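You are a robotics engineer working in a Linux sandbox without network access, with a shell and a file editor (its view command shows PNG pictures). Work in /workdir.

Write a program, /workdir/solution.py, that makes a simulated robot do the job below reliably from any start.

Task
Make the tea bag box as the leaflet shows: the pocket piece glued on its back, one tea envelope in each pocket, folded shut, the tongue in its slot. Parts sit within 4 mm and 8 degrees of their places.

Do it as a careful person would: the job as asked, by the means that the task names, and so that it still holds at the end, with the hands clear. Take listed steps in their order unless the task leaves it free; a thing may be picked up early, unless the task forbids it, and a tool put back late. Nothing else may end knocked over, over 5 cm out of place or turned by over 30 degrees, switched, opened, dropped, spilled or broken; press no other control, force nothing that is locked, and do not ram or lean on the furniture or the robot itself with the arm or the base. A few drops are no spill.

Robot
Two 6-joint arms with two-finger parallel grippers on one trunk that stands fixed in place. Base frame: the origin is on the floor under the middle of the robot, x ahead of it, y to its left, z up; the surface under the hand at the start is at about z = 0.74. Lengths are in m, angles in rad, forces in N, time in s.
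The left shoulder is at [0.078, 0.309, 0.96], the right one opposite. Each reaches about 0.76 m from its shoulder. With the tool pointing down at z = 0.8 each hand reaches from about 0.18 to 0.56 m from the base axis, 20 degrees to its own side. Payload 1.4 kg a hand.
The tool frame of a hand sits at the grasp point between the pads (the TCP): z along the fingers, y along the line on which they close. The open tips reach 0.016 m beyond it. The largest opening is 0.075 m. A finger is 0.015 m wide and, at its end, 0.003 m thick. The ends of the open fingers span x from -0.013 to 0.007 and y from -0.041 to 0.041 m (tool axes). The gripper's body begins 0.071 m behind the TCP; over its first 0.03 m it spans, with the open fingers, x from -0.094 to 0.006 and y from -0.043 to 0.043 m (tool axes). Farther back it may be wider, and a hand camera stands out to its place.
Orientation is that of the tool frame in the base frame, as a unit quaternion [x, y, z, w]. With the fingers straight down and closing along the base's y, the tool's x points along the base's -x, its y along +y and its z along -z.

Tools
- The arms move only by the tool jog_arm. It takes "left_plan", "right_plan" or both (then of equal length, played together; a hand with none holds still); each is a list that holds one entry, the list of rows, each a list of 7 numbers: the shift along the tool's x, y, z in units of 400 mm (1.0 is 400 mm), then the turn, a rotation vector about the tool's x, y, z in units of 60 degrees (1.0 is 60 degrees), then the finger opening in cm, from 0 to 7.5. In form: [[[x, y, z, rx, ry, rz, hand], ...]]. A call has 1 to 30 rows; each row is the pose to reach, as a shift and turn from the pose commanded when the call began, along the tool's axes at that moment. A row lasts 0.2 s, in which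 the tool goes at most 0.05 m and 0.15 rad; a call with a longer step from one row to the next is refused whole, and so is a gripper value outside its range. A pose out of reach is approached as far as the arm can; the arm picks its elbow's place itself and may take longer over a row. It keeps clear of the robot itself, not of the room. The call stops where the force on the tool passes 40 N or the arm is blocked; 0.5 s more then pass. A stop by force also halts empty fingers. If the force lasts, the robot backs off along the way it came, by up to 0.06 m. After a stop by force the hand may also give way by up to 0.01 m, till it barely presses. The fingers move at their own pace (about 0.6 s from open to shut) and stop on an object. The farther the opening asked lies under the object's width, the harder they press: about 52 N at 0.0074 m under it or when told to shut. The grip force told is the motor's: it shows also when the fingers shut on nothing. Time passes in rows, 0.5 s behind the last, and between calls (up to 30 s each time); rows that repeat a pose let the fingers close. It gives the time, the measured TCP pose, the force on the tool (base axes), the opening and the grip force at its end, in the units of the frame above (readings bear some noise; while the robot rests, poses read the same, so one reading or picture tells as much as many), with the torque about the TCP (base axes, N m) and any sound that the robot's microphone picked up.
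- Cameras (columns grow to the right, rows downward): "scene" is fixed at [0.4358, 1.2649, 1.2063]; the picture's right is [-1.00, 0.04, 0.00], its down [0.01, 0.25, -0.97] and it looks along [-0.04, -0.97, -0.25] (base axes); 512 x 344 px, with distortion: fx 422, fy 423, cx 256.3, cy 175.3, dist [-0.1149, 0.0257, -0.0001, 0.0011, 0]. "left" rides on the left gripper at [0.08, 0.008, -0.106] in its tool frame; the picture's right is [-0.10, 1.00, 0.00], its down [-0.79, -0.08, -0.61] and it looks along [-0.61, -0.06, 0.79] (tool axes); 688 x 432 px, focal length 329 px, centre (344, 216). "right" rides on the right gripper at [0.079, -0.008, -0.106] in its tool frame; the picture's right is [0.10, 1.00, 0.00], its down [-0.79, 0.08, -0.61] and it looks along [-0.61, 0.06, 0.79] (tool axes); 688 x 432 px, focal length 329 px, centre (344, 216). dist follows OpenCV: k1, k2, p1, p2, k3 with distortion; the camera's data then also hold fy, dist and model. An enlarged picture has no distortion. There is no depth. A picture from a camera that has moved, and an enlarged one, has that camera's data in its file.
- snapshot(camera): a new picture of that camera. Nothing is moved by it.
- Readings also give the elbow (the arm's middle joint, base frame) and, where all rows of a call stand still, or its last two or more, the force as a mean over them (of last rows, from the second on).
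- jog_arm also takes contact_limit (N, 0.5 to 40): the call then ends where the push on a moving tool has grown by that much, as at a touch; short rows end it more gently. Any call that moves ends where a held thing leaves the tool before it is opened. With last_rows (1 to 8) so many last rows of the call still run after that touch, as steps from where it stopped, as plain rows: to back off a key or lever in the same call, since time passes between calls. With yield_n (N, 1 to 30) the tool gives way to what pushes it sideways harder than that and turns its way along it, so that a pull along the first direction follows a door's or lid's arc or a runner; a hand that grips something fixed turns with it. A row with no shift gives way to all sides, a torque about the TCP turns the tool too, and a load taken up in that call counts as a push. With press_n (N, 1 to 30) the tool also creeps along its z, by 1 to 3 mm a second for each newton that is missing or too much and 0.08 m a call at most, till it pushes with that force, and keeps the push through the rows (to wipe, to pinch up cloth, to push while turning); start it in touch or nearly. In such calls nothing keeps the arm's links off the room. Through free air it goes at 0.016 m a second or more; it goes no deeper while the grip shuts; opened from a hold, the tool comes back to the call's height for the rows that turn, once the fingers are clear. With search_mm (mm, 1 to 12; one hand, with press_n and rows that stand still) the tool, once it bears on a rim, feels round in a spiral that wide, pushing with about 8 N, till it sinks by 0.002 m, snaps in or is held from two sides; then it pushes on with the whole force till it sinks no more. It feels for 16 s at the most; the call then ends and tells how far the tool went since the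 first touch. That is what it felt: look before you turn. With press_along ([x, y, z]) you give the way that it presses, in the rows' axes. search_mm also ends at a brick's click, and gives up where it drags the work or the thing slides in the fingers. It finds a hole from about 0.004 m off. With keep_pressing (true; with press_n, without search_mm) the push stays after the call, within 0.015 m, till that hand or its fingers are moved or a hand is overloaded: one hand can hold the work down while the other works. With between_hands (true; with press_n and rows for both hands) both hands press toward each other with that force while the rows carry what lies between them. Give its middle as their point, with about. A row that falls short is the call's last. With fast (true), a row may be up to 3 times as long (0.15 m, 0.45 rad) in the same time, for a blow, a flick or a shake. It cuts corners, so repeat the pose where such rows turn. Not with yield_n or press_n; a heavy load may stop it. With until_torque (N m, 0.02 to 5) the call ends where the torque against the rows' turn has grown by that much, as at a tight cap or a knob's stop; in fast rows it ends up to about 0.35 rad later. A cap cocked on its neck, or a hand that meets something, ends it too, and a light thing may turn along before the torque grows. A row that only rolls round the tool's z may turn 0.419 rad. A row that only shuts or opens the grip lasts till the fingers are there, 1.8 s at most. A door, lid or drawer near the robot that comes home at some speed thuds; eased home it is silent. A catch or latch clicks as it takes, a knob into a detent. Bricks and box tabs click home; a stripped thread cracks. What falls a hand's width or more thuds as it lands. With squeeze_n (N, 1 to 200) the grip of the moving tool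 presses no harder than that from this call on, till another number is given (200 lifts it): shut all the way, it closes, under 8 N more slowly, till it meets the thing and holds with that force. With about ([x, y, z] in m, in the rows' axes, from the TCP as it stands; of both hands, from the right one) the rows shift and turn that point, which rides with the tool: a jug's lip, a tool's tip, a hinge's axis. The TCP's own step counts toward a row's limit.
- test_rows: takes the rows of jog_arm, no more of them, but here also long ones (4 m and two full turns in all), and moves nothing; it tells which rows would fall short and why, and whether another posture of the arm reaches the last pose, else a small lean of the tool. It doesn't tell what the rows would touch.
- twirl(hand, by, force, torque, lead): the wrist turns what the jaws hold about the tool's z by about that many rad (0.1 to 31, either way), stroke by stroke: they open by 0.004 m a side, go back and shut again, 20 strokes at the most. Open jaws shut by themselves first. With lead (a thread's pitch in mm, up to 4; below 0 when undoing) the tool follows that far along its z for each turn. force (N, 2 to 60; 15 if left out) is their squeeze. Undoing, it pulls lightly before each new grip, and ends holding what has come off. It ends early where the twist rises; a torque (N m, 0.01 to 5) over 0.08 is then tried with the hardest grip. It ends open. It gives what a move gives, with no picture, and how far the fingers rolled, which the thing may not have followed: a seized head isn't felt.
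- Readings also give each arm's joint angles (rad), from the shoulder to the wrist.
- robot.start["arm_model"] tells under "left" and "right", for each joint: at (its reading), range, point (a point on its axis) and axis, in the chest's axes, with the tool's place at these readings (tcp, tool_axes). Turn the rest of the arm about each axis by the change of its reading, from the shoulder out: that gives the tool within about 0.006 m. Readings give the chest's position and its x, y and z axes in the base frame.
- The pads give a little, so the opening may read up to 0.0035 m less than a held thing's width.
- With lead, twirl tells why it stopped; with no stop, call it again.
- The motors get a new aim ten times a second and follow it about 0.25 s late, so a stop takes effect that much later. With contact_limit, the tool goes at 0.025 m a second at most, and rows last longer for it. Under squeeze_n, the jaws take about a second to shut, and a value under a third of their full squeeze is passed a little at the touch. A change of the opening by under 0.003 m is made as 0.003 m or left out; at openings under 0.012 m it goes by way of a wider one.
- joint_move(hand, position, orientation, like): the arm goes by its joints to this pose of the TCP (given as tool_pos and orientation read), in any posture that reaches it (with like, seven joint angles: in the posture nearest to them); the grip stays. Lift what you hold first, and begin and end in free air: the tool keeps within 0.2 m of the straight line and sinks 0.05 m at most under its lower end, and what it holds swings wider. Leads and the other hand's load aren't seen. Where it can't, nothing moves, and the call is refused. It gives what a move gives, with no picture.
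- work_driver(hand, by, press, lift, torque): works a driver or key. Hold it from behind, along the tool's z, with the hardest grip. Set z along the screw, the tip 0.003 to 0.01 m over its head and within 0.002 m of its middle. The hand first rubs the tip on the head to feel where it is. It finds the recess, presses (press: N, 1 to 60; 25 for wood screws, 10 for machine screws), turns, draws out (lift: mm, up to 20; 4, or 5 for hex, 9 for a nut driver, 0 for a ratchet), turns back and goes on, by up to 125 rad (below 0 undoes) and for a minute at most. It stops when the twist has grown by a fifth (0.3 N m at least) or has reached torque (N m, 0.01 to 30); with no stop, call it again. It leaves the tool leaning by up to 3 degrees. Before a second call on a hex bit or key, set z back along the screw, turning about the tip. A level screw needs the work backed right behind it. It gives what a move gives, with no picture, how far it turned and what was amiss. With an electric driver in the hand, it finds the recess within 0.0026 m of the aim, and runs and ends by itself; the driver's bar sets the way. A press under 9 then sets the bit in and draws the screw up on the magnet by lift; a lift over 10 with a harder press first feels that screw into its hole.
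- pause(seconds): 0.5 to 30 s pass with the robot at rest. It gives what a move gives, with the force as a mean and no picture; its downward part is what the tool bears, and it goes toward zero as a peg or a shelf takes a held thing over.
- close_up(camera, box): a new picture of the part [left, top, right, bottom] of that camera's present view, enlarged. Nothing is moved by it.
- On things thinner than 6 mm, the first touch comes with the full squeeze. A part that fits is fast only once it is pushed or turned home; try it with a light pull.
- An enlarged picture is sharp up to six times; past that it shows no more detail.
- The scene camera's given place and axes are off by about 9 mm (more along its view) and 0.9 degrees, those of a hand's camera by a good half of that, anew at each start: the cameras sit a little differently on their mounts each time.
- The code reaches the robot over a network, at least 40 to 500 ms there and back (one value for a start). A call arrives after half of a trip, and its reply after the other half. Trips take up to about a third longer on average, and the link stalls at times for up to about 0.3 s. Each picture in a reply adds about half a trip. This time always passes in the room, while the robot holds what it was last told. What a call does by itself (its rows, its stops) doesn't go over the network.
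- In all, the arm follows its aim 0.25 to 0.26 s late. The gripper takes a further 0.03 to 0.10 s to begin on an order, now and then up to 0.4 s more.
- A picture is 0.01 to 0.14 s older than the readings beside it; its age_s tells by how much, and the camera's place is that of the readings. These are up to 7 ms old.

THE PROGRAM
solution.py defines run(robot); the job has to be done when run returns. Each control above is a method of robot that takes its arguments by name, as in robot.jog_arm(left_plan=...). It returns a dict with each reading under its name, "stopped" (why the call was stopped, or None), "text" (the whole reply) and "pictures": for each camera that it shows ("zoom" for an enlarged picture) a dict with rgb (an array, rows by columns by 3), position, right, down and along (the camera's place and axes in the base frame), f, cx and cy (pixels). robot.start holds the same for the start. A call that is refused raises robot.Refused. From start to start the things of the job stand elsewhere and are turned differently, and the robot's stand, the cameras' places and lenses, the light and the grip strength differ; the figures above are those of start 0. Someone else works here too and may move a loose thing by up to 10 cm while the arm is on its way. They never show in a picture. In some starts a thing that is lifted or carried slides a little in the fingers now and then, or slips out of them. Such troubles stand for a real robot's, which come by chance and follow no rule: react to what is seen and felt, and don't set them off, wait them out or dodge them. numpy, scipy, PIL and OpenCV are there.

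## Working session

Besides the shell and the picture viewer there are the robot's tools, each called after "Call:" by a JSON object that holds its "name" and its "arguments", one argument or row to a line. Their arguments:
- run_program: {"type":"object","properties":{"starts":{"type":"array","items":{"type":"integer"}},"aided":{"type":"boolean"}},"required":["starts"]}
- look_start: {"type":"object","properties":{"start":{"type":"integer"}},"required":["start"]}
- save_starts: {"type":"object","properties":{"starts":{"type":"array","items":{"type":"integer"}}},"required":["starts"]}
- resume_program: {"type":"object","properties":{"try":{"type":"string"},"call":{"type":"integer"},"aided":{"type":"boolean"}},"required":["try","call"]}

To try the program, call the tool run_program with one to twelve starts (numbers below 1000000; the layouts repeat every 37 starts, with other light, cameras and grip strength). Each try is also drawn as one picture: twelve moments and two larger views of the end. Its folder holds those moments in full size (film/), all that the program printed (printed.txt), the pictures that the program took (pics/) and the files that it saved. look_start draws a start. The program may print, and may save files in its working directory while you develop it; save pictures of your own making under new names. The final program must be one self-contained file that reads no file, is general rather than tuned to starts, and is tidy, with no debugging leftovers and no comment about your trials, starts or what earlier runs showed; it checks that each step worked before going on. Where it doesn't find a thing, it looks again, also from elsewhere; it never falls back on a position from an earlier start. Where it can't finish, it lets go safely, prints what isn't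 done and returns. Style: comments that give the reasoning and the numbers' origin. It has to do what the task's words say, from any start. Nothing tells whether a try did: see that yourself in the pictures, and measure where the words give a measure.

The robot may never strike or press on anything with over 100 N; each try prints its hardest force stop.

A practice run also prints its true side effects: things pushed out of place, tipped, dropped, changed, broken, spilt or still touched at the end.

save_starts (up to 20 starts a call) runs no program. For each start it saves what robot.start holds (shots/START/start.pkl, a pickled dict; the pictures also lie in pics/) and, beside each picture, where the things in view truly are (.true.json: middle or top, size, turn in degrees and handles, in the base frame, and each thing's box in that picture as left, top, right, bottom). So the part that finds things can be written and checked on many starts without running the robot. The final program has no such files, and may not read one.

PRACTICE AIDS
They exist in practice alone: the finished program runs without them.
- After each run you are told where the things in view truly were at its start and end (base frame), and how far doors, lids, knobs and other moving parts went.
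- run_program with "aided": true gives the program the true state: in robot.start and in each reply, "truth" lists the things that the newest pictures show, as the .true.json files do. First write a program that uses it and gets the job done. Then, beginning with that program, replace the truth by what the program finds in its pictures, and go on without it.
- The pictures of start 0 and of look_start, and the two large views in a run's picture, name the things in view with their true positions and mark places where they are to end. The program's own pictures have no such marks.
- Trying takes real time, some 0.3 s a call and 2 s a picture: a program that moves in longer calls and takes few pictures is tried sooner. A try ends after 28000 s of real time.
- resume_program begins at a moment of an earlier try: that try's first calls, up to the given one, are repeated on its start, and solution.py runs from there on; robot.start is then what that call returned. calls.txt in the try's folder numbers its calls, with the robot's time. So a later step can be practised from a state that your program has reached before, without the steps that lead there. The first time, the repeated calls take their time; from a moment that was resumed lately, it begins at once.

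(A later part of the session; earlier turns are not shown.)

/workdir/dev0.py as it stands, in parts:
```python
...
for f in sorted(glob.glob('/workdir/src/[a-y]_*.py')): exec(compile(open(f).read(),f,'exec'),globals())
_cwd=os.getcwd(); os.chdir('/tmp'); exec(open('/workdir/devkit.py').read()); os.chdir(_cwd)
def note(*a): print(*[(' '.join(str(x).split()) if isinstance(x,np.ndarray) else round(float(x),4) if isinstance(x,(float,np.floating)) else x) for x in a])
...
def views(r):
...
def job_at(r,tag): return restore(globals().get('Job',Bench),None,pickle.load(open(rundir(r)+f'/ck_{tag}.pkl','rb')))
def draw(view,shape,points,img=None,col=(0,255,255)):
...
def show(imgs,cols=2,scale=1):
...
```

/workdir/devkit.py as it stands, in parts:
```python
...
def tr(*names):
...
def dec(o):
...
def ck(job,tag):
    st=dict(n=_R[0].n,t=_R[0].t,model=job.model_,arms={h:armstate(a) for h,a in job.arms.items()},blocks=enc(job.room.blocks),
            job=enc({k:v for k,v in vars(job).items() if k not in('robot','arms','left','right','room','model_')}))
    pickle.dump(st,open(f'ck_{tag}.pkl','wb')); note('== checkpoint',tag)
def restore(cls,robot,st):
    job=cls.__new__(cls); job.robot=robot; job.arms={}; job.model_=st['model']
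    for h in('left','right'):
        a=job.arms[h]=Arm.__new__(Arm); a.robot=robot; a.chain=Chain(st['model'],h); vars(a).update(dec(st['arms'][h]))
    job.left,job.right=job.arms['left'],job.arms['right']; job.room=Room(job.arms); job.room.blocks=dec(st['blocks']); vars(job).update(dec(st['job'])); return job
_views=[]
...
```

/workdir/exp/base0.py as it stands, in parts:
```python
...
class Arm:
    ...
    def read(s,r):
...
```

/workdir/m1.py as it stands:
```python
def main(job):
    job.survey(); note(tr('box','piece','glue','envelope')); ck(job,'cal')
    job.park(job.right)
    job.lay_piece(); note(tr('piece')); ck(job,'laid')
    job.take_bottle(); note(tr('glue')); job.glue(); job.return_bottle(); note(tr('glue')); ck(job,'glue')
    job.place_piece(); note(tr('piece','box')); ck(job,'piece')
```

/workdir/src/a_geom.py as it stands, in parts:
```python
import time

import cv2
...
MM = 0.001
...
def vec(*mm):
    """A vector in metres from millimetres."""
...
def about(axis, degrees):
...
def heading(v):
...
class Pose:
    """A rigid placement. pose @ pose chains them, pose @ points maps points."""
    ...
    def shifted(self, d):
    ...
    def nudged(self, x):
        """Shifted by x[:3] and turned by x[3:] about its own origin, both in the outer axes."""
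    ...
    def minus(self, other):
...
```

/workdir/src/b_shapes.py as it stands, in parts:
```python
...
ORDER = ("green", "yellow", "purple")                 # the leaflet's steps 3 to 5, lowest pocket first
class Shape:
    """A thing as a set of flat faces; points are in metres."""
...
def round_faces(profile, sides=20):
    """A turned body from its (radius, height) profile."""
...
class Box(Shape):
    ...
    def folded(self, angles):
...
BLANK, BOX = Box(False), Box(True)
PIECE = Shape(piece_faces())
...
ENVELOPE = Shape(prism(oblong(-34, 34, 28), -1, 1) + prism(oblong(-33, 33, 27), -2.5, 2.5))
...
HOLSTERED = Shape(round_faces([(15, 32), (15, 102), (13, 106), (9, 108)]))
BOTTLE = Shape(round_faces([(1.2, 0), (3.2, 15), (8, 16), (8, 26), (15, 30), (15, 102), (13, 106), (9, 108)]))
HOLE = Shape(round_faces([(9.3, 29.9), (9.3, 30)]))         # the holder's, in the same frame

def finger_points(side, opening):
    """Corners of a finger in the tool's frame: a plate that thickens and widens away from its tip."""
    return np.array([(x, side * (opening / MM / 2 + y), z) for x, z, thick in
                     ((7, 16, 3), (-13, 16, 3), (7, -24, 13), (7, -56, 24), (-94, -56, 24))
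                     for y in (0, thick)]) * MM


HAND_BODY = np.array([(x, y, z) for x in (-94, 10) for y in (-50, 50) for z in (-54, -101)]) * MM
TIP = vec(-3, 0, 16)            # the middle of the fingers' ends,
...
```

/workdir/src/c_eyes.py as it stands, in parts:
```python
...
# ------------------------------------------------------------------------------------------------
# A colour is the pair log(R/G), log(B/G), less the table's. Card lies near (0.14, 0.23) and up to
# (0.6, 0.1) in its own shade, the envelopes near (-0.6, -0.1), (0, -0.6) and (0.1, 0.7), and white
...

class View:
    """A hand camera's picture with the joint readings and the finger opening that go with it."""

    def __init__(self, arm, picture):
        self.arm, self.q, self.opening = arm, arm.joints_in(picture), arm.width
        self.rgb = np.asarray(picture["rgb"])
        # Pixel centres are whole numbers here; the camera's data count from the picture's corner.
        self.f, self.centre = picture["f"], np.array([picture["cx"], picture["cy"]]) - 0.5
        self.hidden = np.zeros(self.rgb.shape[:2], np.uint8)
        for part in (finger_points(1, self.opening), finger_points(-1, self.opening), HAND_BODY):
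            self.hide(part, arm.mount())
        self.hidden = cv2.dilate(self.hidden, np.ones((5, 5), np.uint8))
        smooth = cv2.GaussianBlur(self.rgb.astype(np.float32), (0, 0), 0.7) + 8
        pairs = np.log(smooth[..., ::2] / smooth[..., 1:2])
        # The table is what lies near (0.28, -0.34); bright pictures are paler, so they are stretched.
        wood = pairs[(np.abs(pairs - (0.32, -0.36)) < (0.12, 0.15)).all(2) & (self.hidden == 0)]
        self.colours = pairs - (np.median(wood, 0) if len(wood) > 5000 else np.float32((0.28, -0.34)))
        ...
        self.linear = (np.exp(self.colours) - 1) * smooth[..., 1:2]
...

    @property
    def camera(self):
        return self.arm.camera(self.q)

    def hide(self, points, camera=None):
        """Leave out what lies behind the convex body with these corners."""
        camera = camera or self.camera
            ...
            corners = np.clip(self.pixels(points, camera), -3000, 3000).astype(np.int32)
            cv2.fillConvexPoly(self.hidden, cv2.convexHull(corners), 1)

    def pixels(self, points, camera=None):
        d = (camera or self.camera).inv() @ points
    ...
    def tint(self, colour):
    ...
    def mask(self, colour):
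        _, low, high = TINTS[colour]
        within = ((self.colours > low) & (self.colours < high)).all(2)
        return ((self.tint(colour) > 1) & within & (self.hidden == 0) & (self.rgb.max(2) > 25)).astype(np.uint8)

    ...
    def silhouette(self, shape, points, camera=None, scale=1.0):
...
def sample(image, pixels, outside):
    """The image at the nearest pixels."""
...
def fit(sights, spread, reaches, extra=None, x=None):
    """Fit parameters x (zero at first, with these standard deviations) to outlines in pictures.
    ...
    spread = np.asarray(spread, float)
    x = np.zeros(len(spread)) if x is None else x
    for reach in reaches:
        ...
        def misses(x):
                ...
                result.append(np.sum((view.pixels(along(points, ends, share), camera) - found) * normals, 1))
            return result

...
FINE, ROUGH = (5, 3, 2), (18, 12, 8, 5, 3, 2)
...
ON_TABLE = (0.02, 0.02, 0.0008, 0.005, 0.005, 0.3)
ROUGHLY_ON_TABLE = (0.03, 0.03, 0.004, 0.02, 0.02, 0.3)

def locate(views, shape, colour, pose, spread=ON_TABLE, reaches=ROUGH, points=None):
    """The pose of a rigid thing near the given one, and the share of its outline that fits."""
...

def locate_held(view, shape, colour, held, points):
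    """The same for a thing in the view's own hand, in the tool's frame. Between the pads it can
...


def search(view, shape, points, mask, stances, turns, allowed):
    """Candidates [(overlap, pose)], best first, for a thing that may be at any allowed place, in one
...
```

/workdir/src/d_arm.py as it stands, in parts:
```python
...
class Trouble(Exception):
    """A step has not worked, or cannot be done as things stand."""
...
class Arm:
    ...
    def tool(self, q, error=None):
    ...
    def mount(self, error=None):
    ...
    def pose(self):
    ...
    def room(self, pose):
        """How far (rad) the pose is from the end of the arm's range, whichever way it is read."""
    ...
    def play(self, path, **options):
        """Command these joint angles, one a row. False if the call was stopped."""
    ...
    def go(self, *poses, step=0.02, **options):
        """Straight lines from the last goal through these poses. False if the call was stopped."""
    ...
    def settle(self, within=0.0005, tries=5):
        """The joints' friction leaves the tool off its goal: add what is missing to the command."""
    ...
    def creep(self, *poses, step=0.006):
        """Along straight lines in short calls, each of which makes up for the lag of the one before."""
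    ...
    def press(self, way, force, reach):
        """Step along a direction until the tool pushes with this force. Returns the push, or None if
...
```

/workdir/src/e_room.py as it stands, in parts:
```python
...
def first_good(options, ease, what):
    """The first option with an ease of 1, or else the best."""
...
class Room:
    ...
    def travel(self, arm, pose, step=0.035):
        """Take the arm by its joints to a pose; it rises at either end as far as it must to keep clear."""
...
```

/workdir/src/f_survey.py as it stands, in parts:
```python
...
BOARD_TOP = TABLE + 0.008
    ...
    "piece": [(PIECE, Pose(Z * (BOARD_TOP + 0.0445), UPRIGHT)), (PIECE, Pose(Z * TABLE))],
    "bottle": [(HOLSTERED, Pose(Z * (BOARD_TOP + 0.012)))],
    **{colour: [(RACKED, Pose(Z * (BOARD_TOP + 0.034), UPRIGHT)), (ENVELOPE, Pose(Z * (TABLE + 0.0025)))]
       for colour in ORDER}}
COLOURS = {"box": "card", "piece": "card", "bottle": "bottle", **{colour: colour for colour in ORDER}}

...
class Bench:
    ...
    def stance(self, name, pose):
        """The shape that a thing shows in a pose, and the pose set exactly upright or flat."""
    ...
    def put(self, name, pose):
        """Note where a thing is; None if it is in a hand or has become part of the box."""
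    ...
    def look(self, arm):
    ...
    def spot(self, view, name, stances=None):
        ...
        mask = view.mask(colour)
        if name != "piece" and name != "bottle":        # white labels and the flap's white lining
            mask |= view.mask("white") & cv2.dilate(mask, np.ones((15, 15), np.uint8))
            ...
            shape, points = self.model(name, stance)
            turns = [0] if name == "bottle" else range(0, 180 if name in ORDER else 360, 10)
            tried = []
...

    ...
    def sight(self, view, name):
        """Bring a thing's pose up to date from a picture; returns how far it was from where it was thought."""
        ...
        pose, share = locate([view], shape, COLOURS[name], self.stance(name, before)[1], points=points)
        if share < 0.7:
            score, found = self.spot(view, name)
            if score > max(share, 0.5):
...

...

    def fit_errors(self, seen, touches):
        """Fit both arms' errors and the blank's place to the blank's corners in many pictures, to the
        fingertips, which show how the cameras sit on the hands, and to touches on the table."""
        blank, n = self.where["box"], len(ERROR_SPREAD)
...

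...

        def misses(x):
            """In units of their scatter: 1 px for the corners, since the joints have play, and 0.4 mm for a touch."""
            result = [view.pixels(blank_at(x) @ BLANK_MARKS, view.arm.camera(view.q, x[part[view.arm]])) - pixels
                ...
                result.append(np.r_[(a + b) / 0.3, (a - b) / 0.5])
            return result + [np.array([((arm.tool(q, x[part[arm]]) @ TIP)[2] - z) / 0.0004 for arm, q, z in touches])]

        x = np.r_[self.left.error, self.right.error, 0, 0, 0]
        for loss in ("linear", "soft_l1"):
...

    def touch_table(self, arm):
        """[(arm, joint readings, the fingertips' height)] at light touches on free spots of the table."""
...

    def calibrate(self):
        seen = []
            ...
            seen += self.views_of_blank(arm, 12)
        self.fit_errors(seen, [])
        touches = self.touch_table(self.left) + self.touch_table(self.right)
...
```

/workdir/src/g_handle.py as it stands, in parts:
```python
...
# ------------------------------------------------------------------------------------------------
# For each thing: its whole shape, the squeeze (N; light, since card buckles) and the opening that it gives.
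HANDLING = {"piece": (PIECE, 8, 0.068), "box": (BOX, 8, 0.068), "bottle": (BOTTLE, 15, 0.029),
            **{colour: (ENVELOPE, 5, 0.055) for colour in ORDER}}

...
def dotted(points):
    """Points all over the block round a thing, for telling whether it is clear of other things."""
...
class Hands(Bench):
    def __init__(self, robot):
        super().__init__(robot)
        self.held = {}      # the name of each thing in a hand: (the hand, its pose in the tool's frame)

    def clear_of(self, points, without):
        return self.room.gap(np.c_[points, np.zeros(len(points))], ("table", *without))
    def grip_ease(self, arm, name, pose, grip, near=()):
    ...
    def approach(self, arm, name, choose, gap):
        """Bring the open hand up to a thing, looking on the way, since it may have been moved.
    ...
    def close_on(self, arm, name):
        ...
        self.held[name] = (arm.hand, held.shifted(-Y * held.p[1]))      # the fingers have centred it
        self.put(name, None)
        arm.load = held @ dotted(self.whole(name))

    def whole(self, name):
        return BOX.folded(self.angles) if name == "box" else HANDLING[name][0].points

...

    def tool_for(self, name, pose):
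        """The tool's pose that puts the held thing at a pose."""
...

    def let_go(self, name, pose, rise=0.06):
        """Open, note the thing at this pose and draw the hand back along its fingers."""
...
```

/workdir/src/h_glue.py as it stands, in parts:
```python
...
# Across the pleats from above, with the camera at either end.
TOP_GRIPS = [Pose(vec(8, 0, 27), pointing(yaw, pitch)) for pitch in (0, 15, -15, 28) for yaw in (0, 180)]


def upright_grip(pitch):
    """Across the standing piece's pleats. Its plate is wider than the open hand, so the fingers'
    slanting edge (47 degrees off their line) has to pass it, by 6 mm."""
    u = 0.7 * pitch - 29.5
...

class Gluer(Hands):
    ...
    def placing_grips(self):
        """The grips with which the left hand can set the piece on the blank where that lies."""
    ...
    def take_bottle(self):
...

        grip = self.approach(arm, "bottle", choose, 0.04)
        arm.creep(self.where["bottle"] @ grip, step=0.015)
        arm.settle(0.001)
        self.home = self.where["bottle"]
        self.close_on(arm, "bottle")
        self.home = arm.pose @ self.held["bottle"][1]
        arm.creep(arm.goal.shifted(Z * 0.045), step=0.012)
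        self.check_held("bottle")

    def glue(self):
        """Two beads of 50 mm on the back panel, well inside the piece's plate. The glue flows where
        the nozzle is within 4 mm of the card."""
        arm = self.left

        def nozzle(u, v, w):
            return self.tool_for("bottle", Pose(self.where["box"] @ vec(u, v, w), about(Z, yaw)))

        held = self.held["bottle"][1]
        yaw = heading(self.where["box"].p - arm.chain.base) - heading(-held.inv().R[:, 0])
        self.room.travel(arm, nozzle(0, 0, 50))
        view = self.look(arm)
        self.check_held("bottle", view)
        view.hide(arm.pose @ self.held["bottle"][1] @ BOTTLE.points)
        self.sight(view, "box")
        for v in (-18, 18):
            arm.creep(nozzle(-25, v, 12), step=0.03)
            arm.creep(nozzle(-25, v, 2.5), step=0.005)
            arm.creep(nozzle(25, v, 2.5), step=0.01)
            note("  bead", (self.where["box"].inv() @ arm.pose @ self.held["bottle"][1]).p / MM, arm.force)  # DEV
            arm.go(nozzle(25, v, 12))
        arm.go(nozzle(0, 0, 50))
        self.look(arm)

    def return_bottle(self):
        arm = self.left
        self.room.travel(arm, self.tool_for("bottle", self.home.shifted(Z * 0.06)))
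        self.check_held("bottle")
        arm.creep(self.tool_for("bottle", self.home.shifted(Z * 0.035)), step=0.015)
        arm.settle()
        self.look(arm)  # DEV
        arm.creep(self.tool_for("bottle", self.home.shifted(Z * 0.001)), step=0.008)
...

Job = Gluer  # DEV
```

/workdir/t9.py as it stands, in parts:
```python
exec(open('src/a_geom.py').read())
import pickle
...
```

View /tmp/m.png

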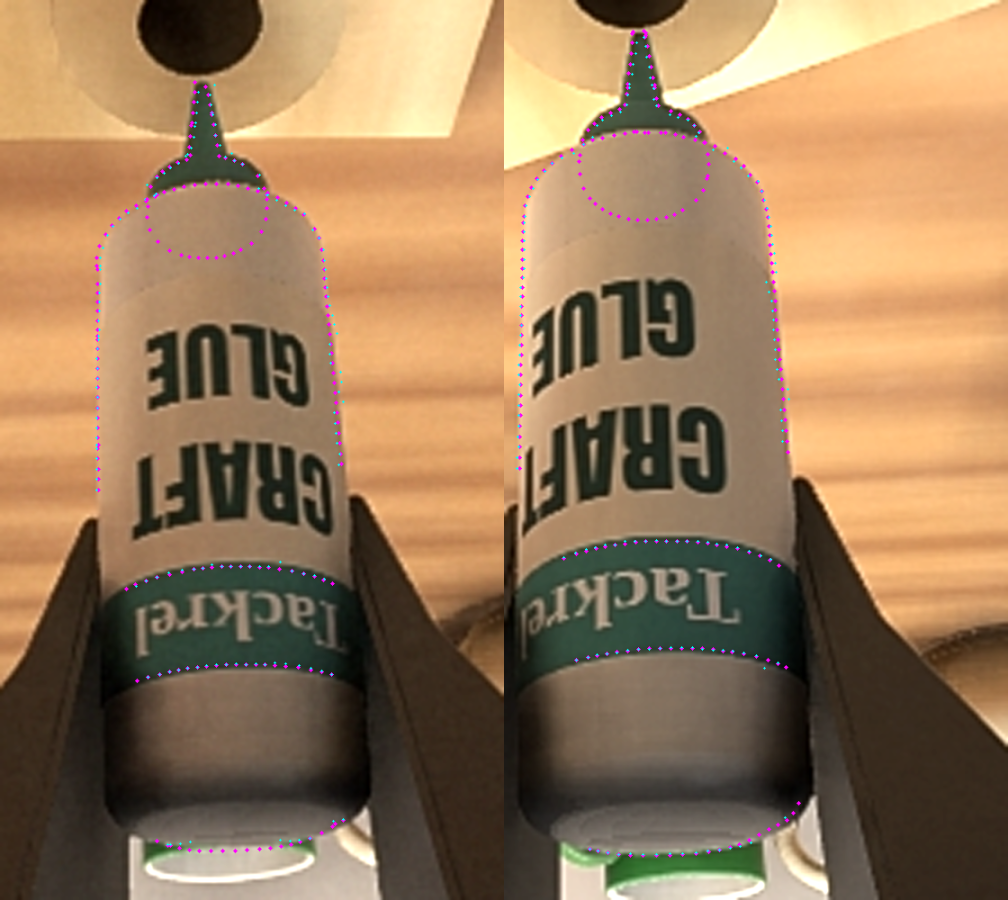

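```bash
cd /workdir && python3 - <<'E'
import re
s=open('src/b_shapes.py').read()
a=s.index("BOTTLE = Shape(round_faces([(1.2"); b=s.index("def finger_points")
s=s[:a]+'''BOTTLE = Shape(round_faces([(13, 30.5), (14.9, 32.5), (14.9, 102), (13, 106), (9, 108)]))
NOZZLE = Shape(round_faces([(0.8, 0), (3, 21.8), (8, 21.9), (8, 25)]))
BAND = Shape(round_faces([(14.9, 83.1), (14.9, 94)])[9:17])         # the green band's side toward -x
HOLE = Shape(round_faces([(9.3, 29.9), (9.3, 30)]))                 # the holder's, in the same frame


'''+s[b:]
open('src/b_shapes.py','w').write(s)

s=open('src/c_eyes.py').read()
a=s.index("# A colour is the pair"); b=s.index("class View")
s=s[:a]+'''# A colour is log(R/G), log(B/G) and -log(G), less the table's. In the first two, card lies near
# (0.14, 0.23) and up to (0.6, 0.1) in its own shade, the envelopes near (-0.6, -0.1), (0, -0.6) and
# (0.1, 0.7), and white near (-0.3, 0.3). For each tint: weights that give 1 about halfway from the
# table, and bounds on the first two.
TINTS = {"card": ((3.7, 3.7, 0), (-0.03, -1), (2, 0.45)), "green": ((-3, 0, 0), (-2, -0.45), (0, 0.15)),
         "yellow": ((0, -3.3, 0), (-0.3, -2), (0.2, 0)), "purple": ((0, 2.4, 0), (-0.08, 0.47), (0.45, 2)),
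         "white": ((-2.7, 2.7, 0), (-2, 0.1), (-0.1, 1)), "pale": ((-1.2, 5.5, 0), (-2, 0.1), (0, 1)),
         "dark": ((0, 0, 1.1), (-2, -2), (2, 2))}


'''+s[b:]
a=s.index("        pairs = np.log(smooth"); b=s.index("    @property\n    def camera(self)")
s=s[:a]+'''        logs = np.log(np.dstack([smooth[..., ::2], np.ones_like(self.hidden)]) / smooth[..., 1:2])
        # The table is what lies near (0.28, -0.34).
        wood = logs[(np.abs(logs[..., :2] - (0.32, -0.36)) < (0.12, 0.15)).all(2) & (self.hidden == 0)]
        self.colours = logs - (np.median(wood, 0) if len(wood) > 5000 else np.float32((0.28, -0.34, -4.8)))
        # The same differences without the logarithm: where two colours blur, these mix evenly.
        self.linear = (np.exp(self.colours) - 1) * smooth[..., 1:2]
        self.colours *= 1 + np.clip(smooth[..., 1:2] - 125, 0, 60) / 100        # bright parts are paler

'''+s[b:]
s=s.replace("within = ((self.colours > low) & (self.colours < high)).all(2)","within = ((self.colours[..., :2] > low) & (self.colours[..., :2] < high)).all(2)")
s=s.replace("(self.hidden == 0) & (self.rgb.max(2) > 25)).astype","(self.hidden == 0)).astype")
s=s.replace('''        return ((self.tint(colour) > 1) & within''','''        within &= (self.rgb.max(2) > 25) | (colour == "dark")
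        return ((self.tint(colour) > 1) & within''')
a=s.index("def locate_held"); b=s.index("def search(")
s=s[:a]+'''def locate_held(view, marks, held):
    """The same for a thing in the view's own hand, in the tool's frame; marks lists (shape, its points,
    colour). Between the pads it can slide along x and z and turn about y: such changes are tried."""
    camera, best = view.arm.mount(), (0.0, held)
    for dx, dz, dr in [(0, 0, 0), (0, 0.012, 0), (0.012, 0, 0), (-0.012, 0, 0), (0, 0, 0.3), (0, 0, -0.3)]:
        start = Pose().nudged(np.array([dx, 0, dz, 0, dr, 0])) @ held
        sights = [(view, shape, colour, lambda x, points=points: (Pose().nudged(x) @ start @ points, camera))
                  for shape, points, colour in marks]
        x, shares = fit(sights, (0.005, 0.001, 0.005, 0.01, 0.1, 0.01), ROUGH)
        best = max(best, (shares.mean(), Pose().nudged(x) @ start), key=lambda entry: entry[0])
        if best[0] > 0.7:
            break
    return best[1], best[0]


def unmoved(before, view, region):
    """Whether the fine shading inside a region matches best at the same height in both pictures."""
    logs = [np.log(v.rgb[..., 0].astype(np.float32) + 8) for v in (before, view)]
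    a, b = (np.tanh(10 * (cv2.GaussianBlur(g, (0, 0), 1) - cv2.GaussianBlur(g, (0, 0), 3))) for g in logs)
    region = cv2.erode(region & (1 - view.hidden), np.ones((7, 7), np.uint8)) > 0
    match = [np.corrcoef(a[region], np.roll(b, k, 0)[region])[0, 1] for k in range(-8, 9)]
    note("  unmoved", np.argmax(match) - 8, max(match))  # DEV
    return abs(np.argmax(match) - 8) <= 1 and max(match) > 0.5


'''+s[b:]
open('src/c_eyes.py','w').write(s)

s=open('src/f_survey.py').read()
s=s.replace('"bottle": "bottle"','"bottle": "pale", "hole": "dark"')
s=s.replace('''    "bottle": [(HOLSTERED, Pose(Z * (BOARD_TOP + 0.012)))],
''','''    "bottle": [(HOLSTERED, Pose(Z * (BOARD_TOP + 0.012)))],
    "hole": [(HOLE, Pose(Z * (BOARD_TOP + 0.012)))],
''')
s=s.replace('if name != "piece" and name != "bottle": ','if name == "box" or name in ORDER:      ')
s=s.replace('turns = [0] if name == "bottle" else','turns = [0] if name in ("bottle", "hole") else')
a=s.index("    def touch_table"); b=s.index("    def calibrate")
s=s[:a]+s[b:]
a=s.index("        self.fit_errors(seen, [])")
s=s[:a]+"        self.fit_errors(seen)\n"
s=s.replace("def fit_errors(self, seen, touches):","def fit_errors(self, seen):")
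s=s.replace('''in many pictures, to the
        fingertips, which show how the cameras sit on the hands, and to touches on the table."""''','''in many pictures, and to
        the fingertips, which show how the cameras sit on the hands."""''')
s=s.replace('''1 px for the corners, since the joints have play, and 0.4 mm for a touch."""''','''1 px for the corners, since the joints have play."""''')
s=s.replace("return result + [np.array([((arm.tool(q, x[part[arm]]) @ TIP)[2] - z) / 0.0004 for arm, q, z in touches])]","return result")
s=s.replace("x = np.r_[self.left.error, self.right.error, 0, 0, 0]","x = np.zeros(len(spread))")
open('src/f_survey.py','w').write(s)

s=open('src/g_handle.py').read()
s=s.replace('''# For each thing: its whole shape, the squeeze (N; light, since card buckles) and the opening that it gives.
HANDLING = {"piece": (PIECE, 8, 0.068), "box": (BOX, 8, 0.068), "bottle": (BOTTLE, 15, 0.029),
            **{colour: (ENVELOPE, 5, 0.055) for colour in ORDER}}''','''# For each thing: its parts with their colours, the squeeze (N; light, since card buckles) and the opening that it gives.
HANDLING = {"piece": ([(PIECE, "card")], 8, 0.068), "box": ([(BOX, "card")], 8, 0.068),
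            "bottle": ([(BOTTLE, "pale"), (NOZZLE, "green"), (BAND, "green")], 15, 0.029),
            **{colour: ([(ENVELOPE, colour)], 5, 0.055) for colour in ORDER}}''')
s=s.replace('''(the hand, its pose in the tool's frame)
''','''(the hand, its pose in the tool's frame)
        self.pictured = {}  # and the picture in which that was measured
''')
a=s.index("    def whole(self"); b=s.index("    def tool_for")
s=s[:a]+'''    def marks(self, name):
        return [(shape, BOX.folded(self.angles) if shape is BOX else shape.points, colour) for shape, colour in HANDLING[name][0]]

    def whole(self, name):
        return np.concatenate([points for _, points, _ in self.marks(name)])

    def has_slid(self, name, view):
        """Whether a held thing sits otherwise than when it was last measured."""
        hand, held = self.held[name]
        arm, (shape, points, _) = self.arms[hand], self.marks(name)[0]
        if arm.width < HANDLING[name][2] - 0.006:
            raise Trouble(f"the {name} has slipped out")
        return name not in self.pictured or not unmoved(self.pictured[name], view, view.silhouette(shape, held @ points, arm.mount()))

    def check_held(self, name, view=None):
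        """Measure how a thing sits in the fingers now. Returns how far it has slid."""
        hand, before = self.held[name]
        arm, points = self.arms[hand], self.whole(name)
        view = view or self.look(arm)
        if not self.has_slid(name, view):
            return 0.0
        held, share = locate_held(view, self.marks(name), before)
        note("  held", name, share, held, held.minus(before)[:3] / MM, np.degrees(held.minus(before)[3:]))  # DEV
        if share < 0.45:
            raise Trouble(f"the {name} is not to be made out in the hand")
        self.held[name], self.pictured[name], arm.load = (hand, held), view, held @ dotted(points)
        return np.linalg.norm(held @ points - before @ points, axis=1).max()

    def look_past(self, name, other):
        """One picture for both a held thing and what it is brought to. Returns how far either was off."""
        arm = self.arms[self.held[name][0]]
        view = self.look(arm)
        slid = self.check_held(name, view)
        view = copy.copy(view)
        view.hidden = view.hidden.copy()
        for _, points, _ in self.marks(name):
            view.hide(self.held[name][1] @ points, arm.mount(), 3)
        return max(slid, self.sight(view, other))

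'''+s[b:]
s=s.replace('''        self.put(name, None)
        arm.load = held''','''        self.put(name, None)
        self.pictured.pop(name, None)
        arm.load = held''')
open('src/g_handle.py','w').write(s)

s=open('src/c_eyes.py').read()
s=s.replace('''            self.hide(part, arm.mount())
        self.hidden = cv2.dilate(self.hidden, np.ones((5, 5), np.uint8))''','''            self.hide(part, arm.mount(), 2)''')
s=s.replace('''    def hide(self, points, camera=None):
        """Leave out what lies behind the convex body with these corners."""''','''    def hide(self, points, camera=None, margin=0):
        """Leave out what lies behind the convex body with these corners, and a margin (px) round it."""''')
s=s.replace('''            cv2.fillConvexPoly(self.hidden, cv2.convexHull(corners), 1)
''','''            cv2.fillConvexPoly(self.hidden, cv2.convexHull(corners), 1)
            cv2.polylines(self.hidden, [cv2.convexHull(corners)], True, 1, 2 * margin + 1)
''')
open('src/c_eyes.py','w').write(s)
s=open('src/a_geom.py').read()
open('src/a_geom.py','w').write(s.replace("import time\n","import copy\nimport time\n"))

s=open('src/h_glue.py').read()
a=s.index('        grip = self.approach(arm, "bottle"'); b=s.index("Job = Gluer")
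s=s[:a]+'''        grip = self.approach(arm, "bottle", choose, 0.04)
        arm.creep(self.where["bottle"] @ grip, step=0.015)
        arm.settle(0.001)
        # The bottle is round: its frame is turned so that -x faces the camera.
        self.where["bottle"] = Pose(self.where["bottle"].p, about(Z, heading(arm.pose.R[:, 1]) - 90))
        self.put("hole", self.where["bottle"])
        self.close_on(arm, "bottle")
        arm.creep(arm.goal.shifted(Z * 0.05), step=0.012)
        self.look_past("bottle", "hole")

    def glue_dots(self, view):
        """For each of the two beads, the share of its line that shows white."""
        lines = np.array([[(u, v, 1) for u in range(-22, 23, 2)] for v in BEADS]) * MM
        white = cv2.dilate(view.mask("white"), np.ones((5, 5), np.uint8))
        return [sample(white, view.pixels(self.where["box"] @ line), 0).mean() for line in lines]

    def glue(self):
        """The glue flows where the nozzle is within 4 mm of the card, so the card is felt for first."""
        arm, lift = self.left, 0.0

        def nozzle(u, v, w):
            return self.tool_for("bottle", Pose(self.where["box"] @ vec(u, v, w) + Z * lift, about(Z, ahead)))

        ahead = heading(self.where["box"].p - arm.chain.base)
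        for v in BEADS:
            self.room.travel(arm, nozzle(-25, v, 40))
            while self.look_past("bottle", "box") > 0.01:
                self.room.travel(arm, nozzle(-25, v, 40))
            arm.creep(nozzle(-25, v, 6), step=0.015)
            if arm.press(-Z, 2.5, 0.015) is None:
                raise Trouble("the nozzle has not met the card")
            lift += (arm.pose.p - nozzle(-25, v, -0.4).p)[2]
            note("  lift", lift / MM)  # DEV
            arm.creep(nozzle(-25, v, 3), step=0.003)
            arm.creep(nozzle(25, v, 2.5), step=0.008)
            arm.go(nozzle(25, v, 15))
        self.room.travel(arm, nozzle(0, 0, 40).shifted(about(Z, ahead) @ vec(40, 0, 0)))
        note("  dots", self.glue_dots(self.look(arm)))  # DEV

    def return_bottle(self):
        """The cap has 1.3 mm of play in the hole; where it bears on the rim, places round about are tried."""
        arm = self.left
        ahead = heading(self.where["hole"].p - arm.chain.base)

        def over(offset):
            return self.tool_for("bottle", Pose(self.where["hole"].p + offset, about(Z, ahead)))

        for _ in range(5):
            self.room.travel(arm, over(Z * 0.045))
            arm.settle()
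            if self.look_past("bottle", "hole") < 0.002:
                break
        for offset in [np.zeros(3)] + [about(Z, a) @ vec(r, 0, 0) for r in (2, 4) for a in range(0, 360, 45)]:
            arm.creep(over(offset + Z * 0.012), step=0.008)
            arm.settle()
            arm.press(-Z, 3, 0.02)
            note("  home", offset / MM, (arm.pose.p - over(0).p) / MM, arm.force)  # DEV
            if (arm.pose.p - over(0).p)[2] < 0.004:
                break
        else:
            raise Trouble("the bottle does not go into its holder")
        home = self.where["hole"]
        self.put("hole", None)
        self.let_go("bottle", home)
        self.sight(self.look(arm), "bottle")

    def place_piece(self):
        """Against the blank the piece has no outline, so its seat in the fingers is measured over the
        bare table, and anew if the last picture over the blank shows that it has slid."""
        arm, usable = self.left, self.placing_grips()
        grip = self.approach(arm, "piece", lambda: first_good(
            usable, lambda g: self.grip_ease(arm, "piece", self.where["piece"], g), "take the piece"), 0.034)
        arm.creep(self.where["piece"] @ grip, step=0.01)
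        self.close_on(arm, "piece")
        aside = arm.goal.shifted(Z * 0.03)

        def over(height):
            return self.tool_for("piece", self.where["box"].shifted(Z * height))

        def bring():
            for height in (0.04, 0.02, 0.008):
                self.room.travel(arm, over(height)) if height > 0.03 else arm.creep(over(height), step=0.015)
                arm.settle()
                view = self.look(arm)
                if self.has_slid("piece", view):
                    return False
                view.hide(self.held["piece"][1] @ PIECE.points, arm.mount(), 3)
                if self.sight(view, "box") > (0.02 if height > 0.03 else 0.003):
                    return False
            return True

        for _ in range(5):
            self.room.travel(arm, aside)
            self.check_held("piece")
            if bring():
                break
        else:
            raise Trouble("the piece cannot be brought over the blank")
        arm.creep(over(0.006))
        arm.settle(0.0003)
        note(tr("piece", "box"))  # DEV
        arm.creep(over(0.002), step=0.003)
        if arm.press(-Z, 5, 0.015) is None:
            raise Trouble("the piece has not met the blank")
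        self.robot.pause(seconds=20)
        self.let_go("piece", None)
        self.glued = True
        self.put("box", self.where["box"])
        self.sight(self.look(arm), "box")


'''+s[b:]
s=s.replace('''

def upright_grip''','''BEADS = (-18, 18)       # v of the two beads of glue; they run from u = -25 to 25, well inside the piece's plate


def upright_grip''').replace("for yaw in (0, 180)]BEADS","for yaw in (0, 180)]\nBEADS")
open('src/h_glue.py','w').write(s)
s=open('devkit.py').read()
s=s.replace("if k not in('robot','arms','left','right','room','model_')}))","if k not in('robot','arms','left','right','room','model_','pictured')}))")
s=s.replace("vars(job).update(dec(st['job'])); return job","vars(job).update(dec(st['job'])); job.pictured={}; return job")
open('devkit.py','w').write(s)
E
python3 - <<'E'
exec(open('/workdir/dev0.py').read())
print(np.round(BAND.points[::4]*1000,1))
E
grep -n "BEADS" src/h_glue.py | head -3; python3 build.py m1.py 027_start9 laid
```

```text
[[ -4.6  14.2  83.1]
 [ -8.8  12.1  83.1]
 [-12.1   8.8  83.1]
 [-14.2   4.6  83.1]
 [-14.9   0.   83.1]
 [-14.2  -4.6  83.1]
 [-12.1  -8.8  83.1]
 [ -8.8 -12.1  83.1]]
8:BEADS = (-18, 18)       # v of the two beads of glue; they run from u = -25 to 25, well inside the piece's plate
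58:        lines = np.array([[(u, v, 1) for u in range(-22, 23, 2)] for v in BEADS]) * MM
70:        for v in BEADS:
resume 027_start9 call 149
```

```bash
cd /workdir && cat > m2.py <<'E'
def main(job):
    job.take_bottle(); note(tr('glue')); job.glue(); job.return_bottle(); note(tr('glue','board')); ck(job,'glue')
    job.place_piece(); note(tr('piece','box')); ck(job,'piece')
E
python3 build.py m2.py 027_start9 laid
```

```text
resume 027_start9 call 149
```

Call:
{"name": "resume_program", "arguments": {
  "try": "027_start9",
  "call": 149,
  "aided": true
}}

```text
start 9: the program ran to its end; ended at 524 s after 258 calls; force stops 0; side effects: none; picture: runs/028_start9/film.png
truly, at the start (base frame, m): tea bag box middle [0.388, -0.107, 0.741], turned -68.0 degrees; pleated pocket piece middle [0.327, 0.202, 0.792], turned -71.0 degrees; tea envelope middle [0.475, -0.322, 0.782], turned -82.0 degrees; tea envelope middle [0.296, -0.346, 0.782], turned -82.0 degrees; tea envelope middle [0.386, -0.334, 0.782], turned -82.0 degrees; glue board middle [0.381, 0.22, 0.765], turned -71.0 degrees; sachet board middle [0.386, -0.334, 0.753], turned -82.0 degrees; craft glue middle [0.462, 0.247, 0.814], turned -71.0 degrees; tea bag box front middle [0.268, -0.155, 0.741], turned to 0.0 degrees (shut 90.0, open 0.0); tea bag box bottom middle [0.327, -0.131, 0.741], turned to 0.0 degrees (shut 90.0, open 0.0); tea bag box top middle [0.449, -0.082, 0.741], turned to 0.0 degrees (shut 90.0, open 0.0); tea bag box flap middle [0.481, -0.069, 0.741], turned to 0.0 degrees (shut 90.0, open 0.0); linen tray middle [0.575, 0.465, 0.76], turned -90.0 degrees; tea towel middle [0.576, 0.467, 0.761], its own corners [[0.457, 0.538, 0.747],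 [0.457, 0.382, 0.759], [0.693, 0.396, 0.747], [0.693, 0.537, 0.747]], 32% lying open; tea bag box tongue middle [0.499, -0.062, 0.741], turned to 0.0 degrees (shut 90.0, open 0.0)
truly, at the end (base frame, m): tea bag box middle [0.387, -0.106, 0.741], turned -68.0 degrees; pleated pocket piece middle [0.375, -0.114, 0.76], turned -68.0 degrees; tea envelope middle [0.475, -0.322, 0.782], turned -82.0 degrees; tea envelope middle [0.296, -0.346, 0.782], turned -82.0 degrees; tea envelope middle [0.386, -0.334, 0.782], turned -82.0 degrees; tea bag box bottom middle [0.327, -0.131, 0.741], turned to -0.0 degrees (shut 90.0, open 0.0); tea bag box top middle [0.449, -0.082, 0.741], turned to 0.2 degrees (shut 90.0, open 0.0); tea bag box front middle [0.268, -0.154, 0.741], turned to 0.0 degrees (shut 90.0, open 0.0); tea bag box flap middle [0.481, -0.069, 0.741], turned to -0.0 degrees (shut 90.0, open 0.0); sachet board middle [0.386, -0.334, 0.753], turned -82.0 degrees; leaflet middle [0.672, -0.036, 0.873], turned -94.0 degrees; glue board middle [0.381, 0.22, 0.765], turned -71.0 degrees; craft glue middle [0.462, 0.246, 0.814], turned -81.0 degrees
truly, parts that move: tea bag box front turns from 90 (shut) to 0 (open) degrees: 0 at the start, 0 to 0 on the way, 0 at the end; tea bag box bottom turns from 90 (shut) to 0 (open) degrees: 0 at the start, 0 to 0 on the way, -0 at the end; tea bag box top turns from 90 (shut) to 0 (open) degrees: 0 at the start, 0 to 0.2 on the way, 0.2 at the end; tea bag box flap turns from 90 (shut) to 0 (open) degrees: 0 at the start, 0 to 0 on the way, -0 at the end; tea bag box tongue turns from 90 (shut) to 0 (open) degrees: 0 at the start, 0 to 0 on the way, -0 at the end
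```

```bash
cd /workdir && cat > o <<'E'
#!/bin/bash
# print the log of the newest (or the named) run
d=$(ls -d /workdir/runs/${1}* | tail -1); echo $d; grep -v ' spot \| view \|   left \|   right \|^    ' $d/out.txt | cut -c1-${2:-200}
E
chmod +x o; ./o
```

```text
/workdir/runs/028_start9
#149 t217   ease take the bottle 2.1208
#152 t224   sight bottle 0.768 ([463.4 251.9 758.5] mm, [ 0.  -0.  -1.3] deg) [-3.75 1.42 -1.24]
#160 t231   sight bottle 0.6594 ([463.5 252.3 758.6] mm, [ 0.3 -0.1  2.7] deg) [0.14 0.44 0.07]
#167 t236   sight bottle 0.7357 ([463.1 251.4 758.1] mm, [ 0.1 -0.1  7.8] deg) [-0.42 -0.88 -0.47]
#175 t243   sight bottle 0.8652 ([463.2 252.5 758.2] mm, [ 0.1 -0.  11.3] deg) [0.05 1.1 0.12]
#180 t251   shut on bottle 0.0289 11.4 [0.1 0.6 2.1]
#188 t258   held bottle 0.7605 ([42.8 -0.3 71.6] mm, [   0.8 -150.2   -0.2] deg) [ 0.22 -0.26 1.65] [-0.06 -0.36 0.03]
#188 t258   sight hole 0.9756 ([463.4 251.4 759.3] mm, [0.  0.1 3.8] deg) [ 0.25 -1.14 1.11]
#188 t258 glue=[460. 247. 865.]/-71.0/0
#192 t264   unmoved 0 0.9742
#192 t264   sight box 0.96 ([ 393.9 -101.8  741.4] mm, [   0.     0.  -158.8] deg) [-1.01 3.91 -0.1 ]
#201 t272   lift -0.3832
#214 t285   unmoved -1 0.9212
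#214 t285   sight box 0.9692 ([ 394.1 -102.4  741.6] mm, [   0.     0.  -158.9] deg) [ 0.23 -0.63 0.23]
#223 t293   lift -0.7316
#237 t307   dots [np.float64(0.0), np.float64(0.0)]
#244 t315   unmoved -3 0.7314
#244 t315   held bottle 0.7385 ([48.   0.2 68.4] mm, [   0.8 -145.7    0.2] deg) [ 5.14 0.44 -3.26] [-0.25 4.47 0.14]
#244 t315   sight hole 0.9706 ([463.7 252.6 759.5] mm, [-0.   0.   3.6] deg) [0.29 1.2 0.17]
#251 t321   unmoved 0 0.9944
#251 t321   sight hole 0.9333 ([463.2 252.5 759.7] mm, [-0.   0.   4.1] deg) [-0.52 -0.11 0.22]
#268 t336   home [0. 0. 0.] [ 0.13 -0.9 -3.12] [-0.7 0.2 4.5]
#272 t340   sight bottle 0.7956 ([463.4 250.5 758.6] mm, [ 0.  -0.1  4.3] deg) [ 0.26 -2. -1.12]
#272 t340 glue=[462. 246. 814.]/-81.0/0 board=[381. 220. 765.]/-71.0/0 board=[ 386. -334.  753.]/-82.0/0
#272 t340 == checkpoint glue
#272 t340   ease take the piece 1.4378
#275 t344   sight piece 1.0 ([350.3  77.7 738.2] mm, [-0.3 -0.  22.7] deg) [-1.51 -1.43 -3.07]
#284 t352   sight piece 0.9919 ([350.   77.8 738.2] mm, [-0.4  0.1 22.7] deg) [-0.38 0.08 -0.03]
#291 t357   sight piece 0.9878 ([350.2  78.1 737.9] mm, [-0.4  0.1 22.7] deg) [ 0.29 0.28 -0.25]
#297 t364   shut on piece 0.0676 8.5 [ 0.3 -0.5 1.3]
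#300 t366   held piece 0.9453 ([ 6.5 -0.4 26.9] mm, [ -0.1 178.9   0.6] deg) [-1.08 -0.4 0.11] [ 0.58 -1.07 -0.08]
#310 t380   unmoved 0 0.8006
#310 t380   sight box 0.9737 ([ 393.6 -106.7  740.8] mm, [  -0.3   -0.1 -158.9] deg) [-0.44 -4.31 -0.85]
#320 t389   unmoved 0 0.7934
#320 t389   sight box 0.9756 ([ 390.6 -108.4  740.4] mm, [  -0.4   -0.1 -159.1] deg) [-3.03 -1.74 -0.42]
#323 t396   unmoved 0 0.9748
#330 t407   unmoved 4 0.681
#333 t415   unmoved 8 0.4785
#333 t415   held piece 0.9175 ([ 6.  -0.3 33.8] mm, [  0.  177.2   0.2] deg) [-0.56 0.08 6.91] [-0.25 -1.74 -0.11]
#342 t427   unmoved 5 0.5708
#345 t435   unmoved 6 0.6184
#345 t435   held piece 0.9158 ([ 5.4 -0.3 38.8] mm, [  0.1 175.7   0.2] deg) [-0.52 -0.03 4.98] [-0. -1.44 -0.04]
#354 t448   unmoved 0 0.7515
#354 t448   sight box 1.0 ([ 389.7 -109.2  741.2] mm, [  -0.5   -0.1 -159.1] deg) [-0.93 -0.76 0.84]
#363 t455   unmoved 0 0.7495
#363 t455   sight box 1.0 ([ 386.4 -109.4  740.7] mm, [  -0.5   -0.1 -159. ] deg) [-3.25 -0.24 -0.5 ]
#366 t463   unmoved 6 0.5584
#366 t463   held piece 0.9216 ([ 4.8 -0.3 44.6] mm, [  0.2 174.7   0.1] deg) [-0.63 0.08 5.81] [-0.09 -1. -0.05]
#375 t476   unmoved 0 0.7532
#375 t476   sight box 0.9815 ([ 386.6 -110.   741.5] mm, [  -0.5   -0.1 -159.1] deg) [ 0.17 -0.57 0.8 ]
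#381 t481   unmoved 0 0.7511
#381 t481   sight box 1.0 ([ 384.7 -110.5  741.1] mm, [  -0.6   -0.1 -158.9] deg) [-1.88 -0.53 -0.41]
#389 t488   unmoved 0 0.743
#389 t488   sight box 1.0 ([ 384.2 -110.8  741.4] mm, [  -0.5   -0.1 -159. ] deg) [-0.51 -0.3 0.28]
#395 t493 box=[ 387. -106.  741.]/-68.0/0 piece=[ 374. -113.  764.]/-68.0/2
#407 t524   sight box 0.8952 ([ 395.8 -109.5  741.9] mm, [  -0.6    0.3 -159.9] deg) [11.59 1.33 0.53]
#407 t524 box=[ 387. -106.  741.]/-68.0/0 piece=[ 375. -114.  760.]/-68.0/1
#407 t524 == checkpoint piece
#407 t524 end cpu 4.9953
```

```bash
cd /workdir && cat > /tmp/b.py <<'E'
exec(open('/workdir/dev0.py').read())
V=views('028')
B=Pose(vec(393.6,-106.7,741.5),about(Z,-158.9))
show([draw(V[n],BLANK,B@BLANK.points) for n in (237,310,363,407)],2,1)
E
python3 /tmp/b.py
```

```text
(no output)
```

View /tmp/m.png

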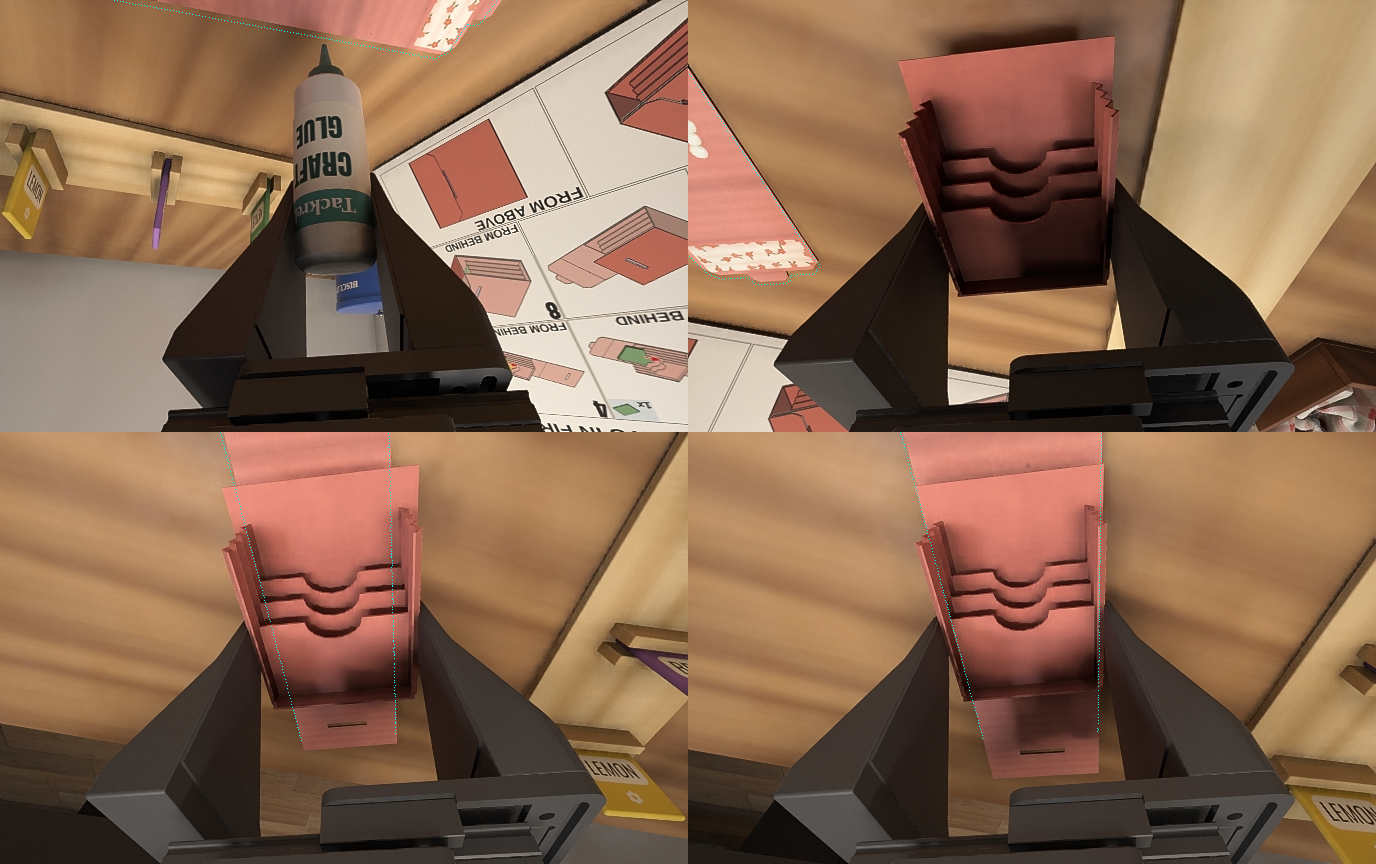

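```bash
cd /workdir && python3 - <<'E'
s=open('src/b_shapes.py').read()
s=s.replace("for x in (-94, 10) for y in (-50, 50) for z in (-54, -101)]","for x in (-94, 7) for y in (-50, 50) for z in (-63, -101)]")
open('src/b_shapes.py','w').write(s)
s=open('src/c_eyes.py').read()
s=s.replace("ROUGHLY_ON_TABLE =","UNMOVED = (0.002, 0.002, 0.0015, 0.005, 0.005, 0.03)\nROUGHLY_ON_TABLE =")
open('src/c_eyes.py','w').write(s)
s=open('src/f_survey.py').read()
s=s.replace('''        if share < 0.7:
            score, found''','''        if np.linalg.norm(pose.p - before.p) < 0.008 and share > 0.5:
            # It has not been moved, so what this picture leaves open is to stay as it was.
            pose, share = max((pose, share - 0.1), locate([view], shape, COLOURS[name], self.stance(name, before)[1], UNMOVED, points=points),
                              key=lambda entry: entry[1])
        elif share < 0.7:
            score, found''')
open('src/f_survey.py','w').write(s)
E
cat > /tmp/b.py <<'E'
exec(open('/workdir/dev0.py').read())
V=views('028')
print(list(V))
job=job_at('028','glue')
ks=[n for n in V if 300<=n<400]
job.put('box',Pose(vec(393.6,-106.7,741.5),about(Z,-158.9)))
held=Pose(vec(6.5,-0.4,26.9),about(Y,178.9))
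for n in ks:
    v=V[n]; h,sh=locate_held(v,[(PIECE,PIECE.points,'card')],held); note(n,'tcp',v.arm.pose.p*1000,h,sh)
    if sh>0.7: held=h
    if v.arm.pose.p[1]<0:
        v.hide(held@PIECE.points,v.arm.mount(),3); job.sight(v,'box')
E
python3 /tmp/b.py
```

```text
[152, 160, 167, 175, 188, 192, 214, 237, 244, 251, 272, 275, 284, 291, 300, 310, 320, 323, 330, 333, 342, 345, 354, 363, 366, 375, 381, 389, 407]
300 tcp [355.83 80.55 795.76] ([ 6.7  0.2 60.4] mm, [  -0.1 -179.5   -0.5] deg) 0.9391
310 tcp [ 387.7 -103.47 807.86] ([ 5.3  1.4 37.7] mm, [   0.4 -176.4   -1.5] deg) 0.5556
  sight box 0.9783 ([ 389.9 -107.6  741.1] mm, [   0.2   -0.4 -158.9] deg) [-3.68 -0.91 -0.43]
320 tcp [ 388.68 -112.29 791.63] ([24.7  4.7 63.7] mm, [   0.2 -173.9    0.2] deg) 0.2981
  sight box 0.6694 ([ 394.  -106.5  740.6] mm, [  -0.1   -0.3 -158.9] deg) [ 4.09 1.07 -0.5 ]
323 tcp [358.73 81.68 794.48] ([34.2  0.1 45.7] mm, [  -0.2 -158.7   -0.4] deg) 0.244
330 tcp [ 384.08 -111.31 806.84] ([ 7.5 -0.3 33.5] mm, [   0.4 -170.4   -1.5] deg) 0.61
  sight box 0.9771 ([ 392.  -106.2  741.4] mm, [   0.3   -0.3 -158.5] deg) [-1.98 0.34 0.79]
333 tcp [356.61 81.26 794.98] ([-1.9  2.4 38.9] mm, [  0.4 171.1   0.5] deg) 0.3163
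342 tcp [ 384.41 -112.9 817.16] ([ 6.  -0.3 33.9] mm, [  0.  177.3   0.3] deg) 0.9118
  sight box 0.9778 ([ 391.  -105.8  741.8] mm, [   0.3   -0.2 -158.5] deg) [-0.99 0.4 0.42]
345 tcp [357.26 81.64 795.82] ([ 5.4 -0.3 39.1] mm, [  0.1 176.2   0.2] deg) 0.5729
354 tcp [ 385.16 -115.11 823.59] ([ 5.4 -0.3 38.8] mm, [  0.1 175.7   0.2] deg) 0.9158
  sight box 0.985 ([ 390.5 -105.6  741.9] mm, [   0.2   -0.2 -158.4] deg) [-0.51 0.23 0.09]
363 tcp [ 382.31 -112.62 800.35] ([ 5.3 -0.3 39.1] mm, [  0.1 176.1   0.2] deg) 0.58
  sight box 1.0 ([ 394.5 -107.3  741.1] mm, [  -0.3   -0.3 -159.1] deg) [ 3.97 -1.75 -0.79]
366 tcp [357.66 81.89 797.7 ] ([ 5.3 -0.3 39. ] mm, [  0.  176.2   0.2] deg) 0.6733
375 tcp [ 378.44 -113.38 823.94] ([ 4.8 -0.3 44.6] mm, [  0.2 174.6   0.1] deg) 0.9069
  sight box 0.9851 ([ 391.7 -105.9  740.9] mm, [   0.2   -0.3 -158.5] deg) [-2.81 1.38 -0.22]
381 tcp [ 378.74 -112.99 805.08] ([ 4.6 -0.3 45. ] mm, [  0.1 175.2   0. ] deg) 0.7525
  sight box 1.0 ([ 394.9 -106.8  741.5] mm, [  -0.3   -0.2 -159.1] deg) [ 3.18 -0.89 0.62]
389 tcp [ 376.57 -113.76 792. ] ([ 4.7 -0.3 45. ] mm, [  0.1 175.3   0. ] deg) 0.7794
  sight box 0.9808 ([ 396.1 -106.1  741.2] mm, [  -0.6   -0.4 -158.9] deg) [ 1.26 0.71 -0.31]
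```

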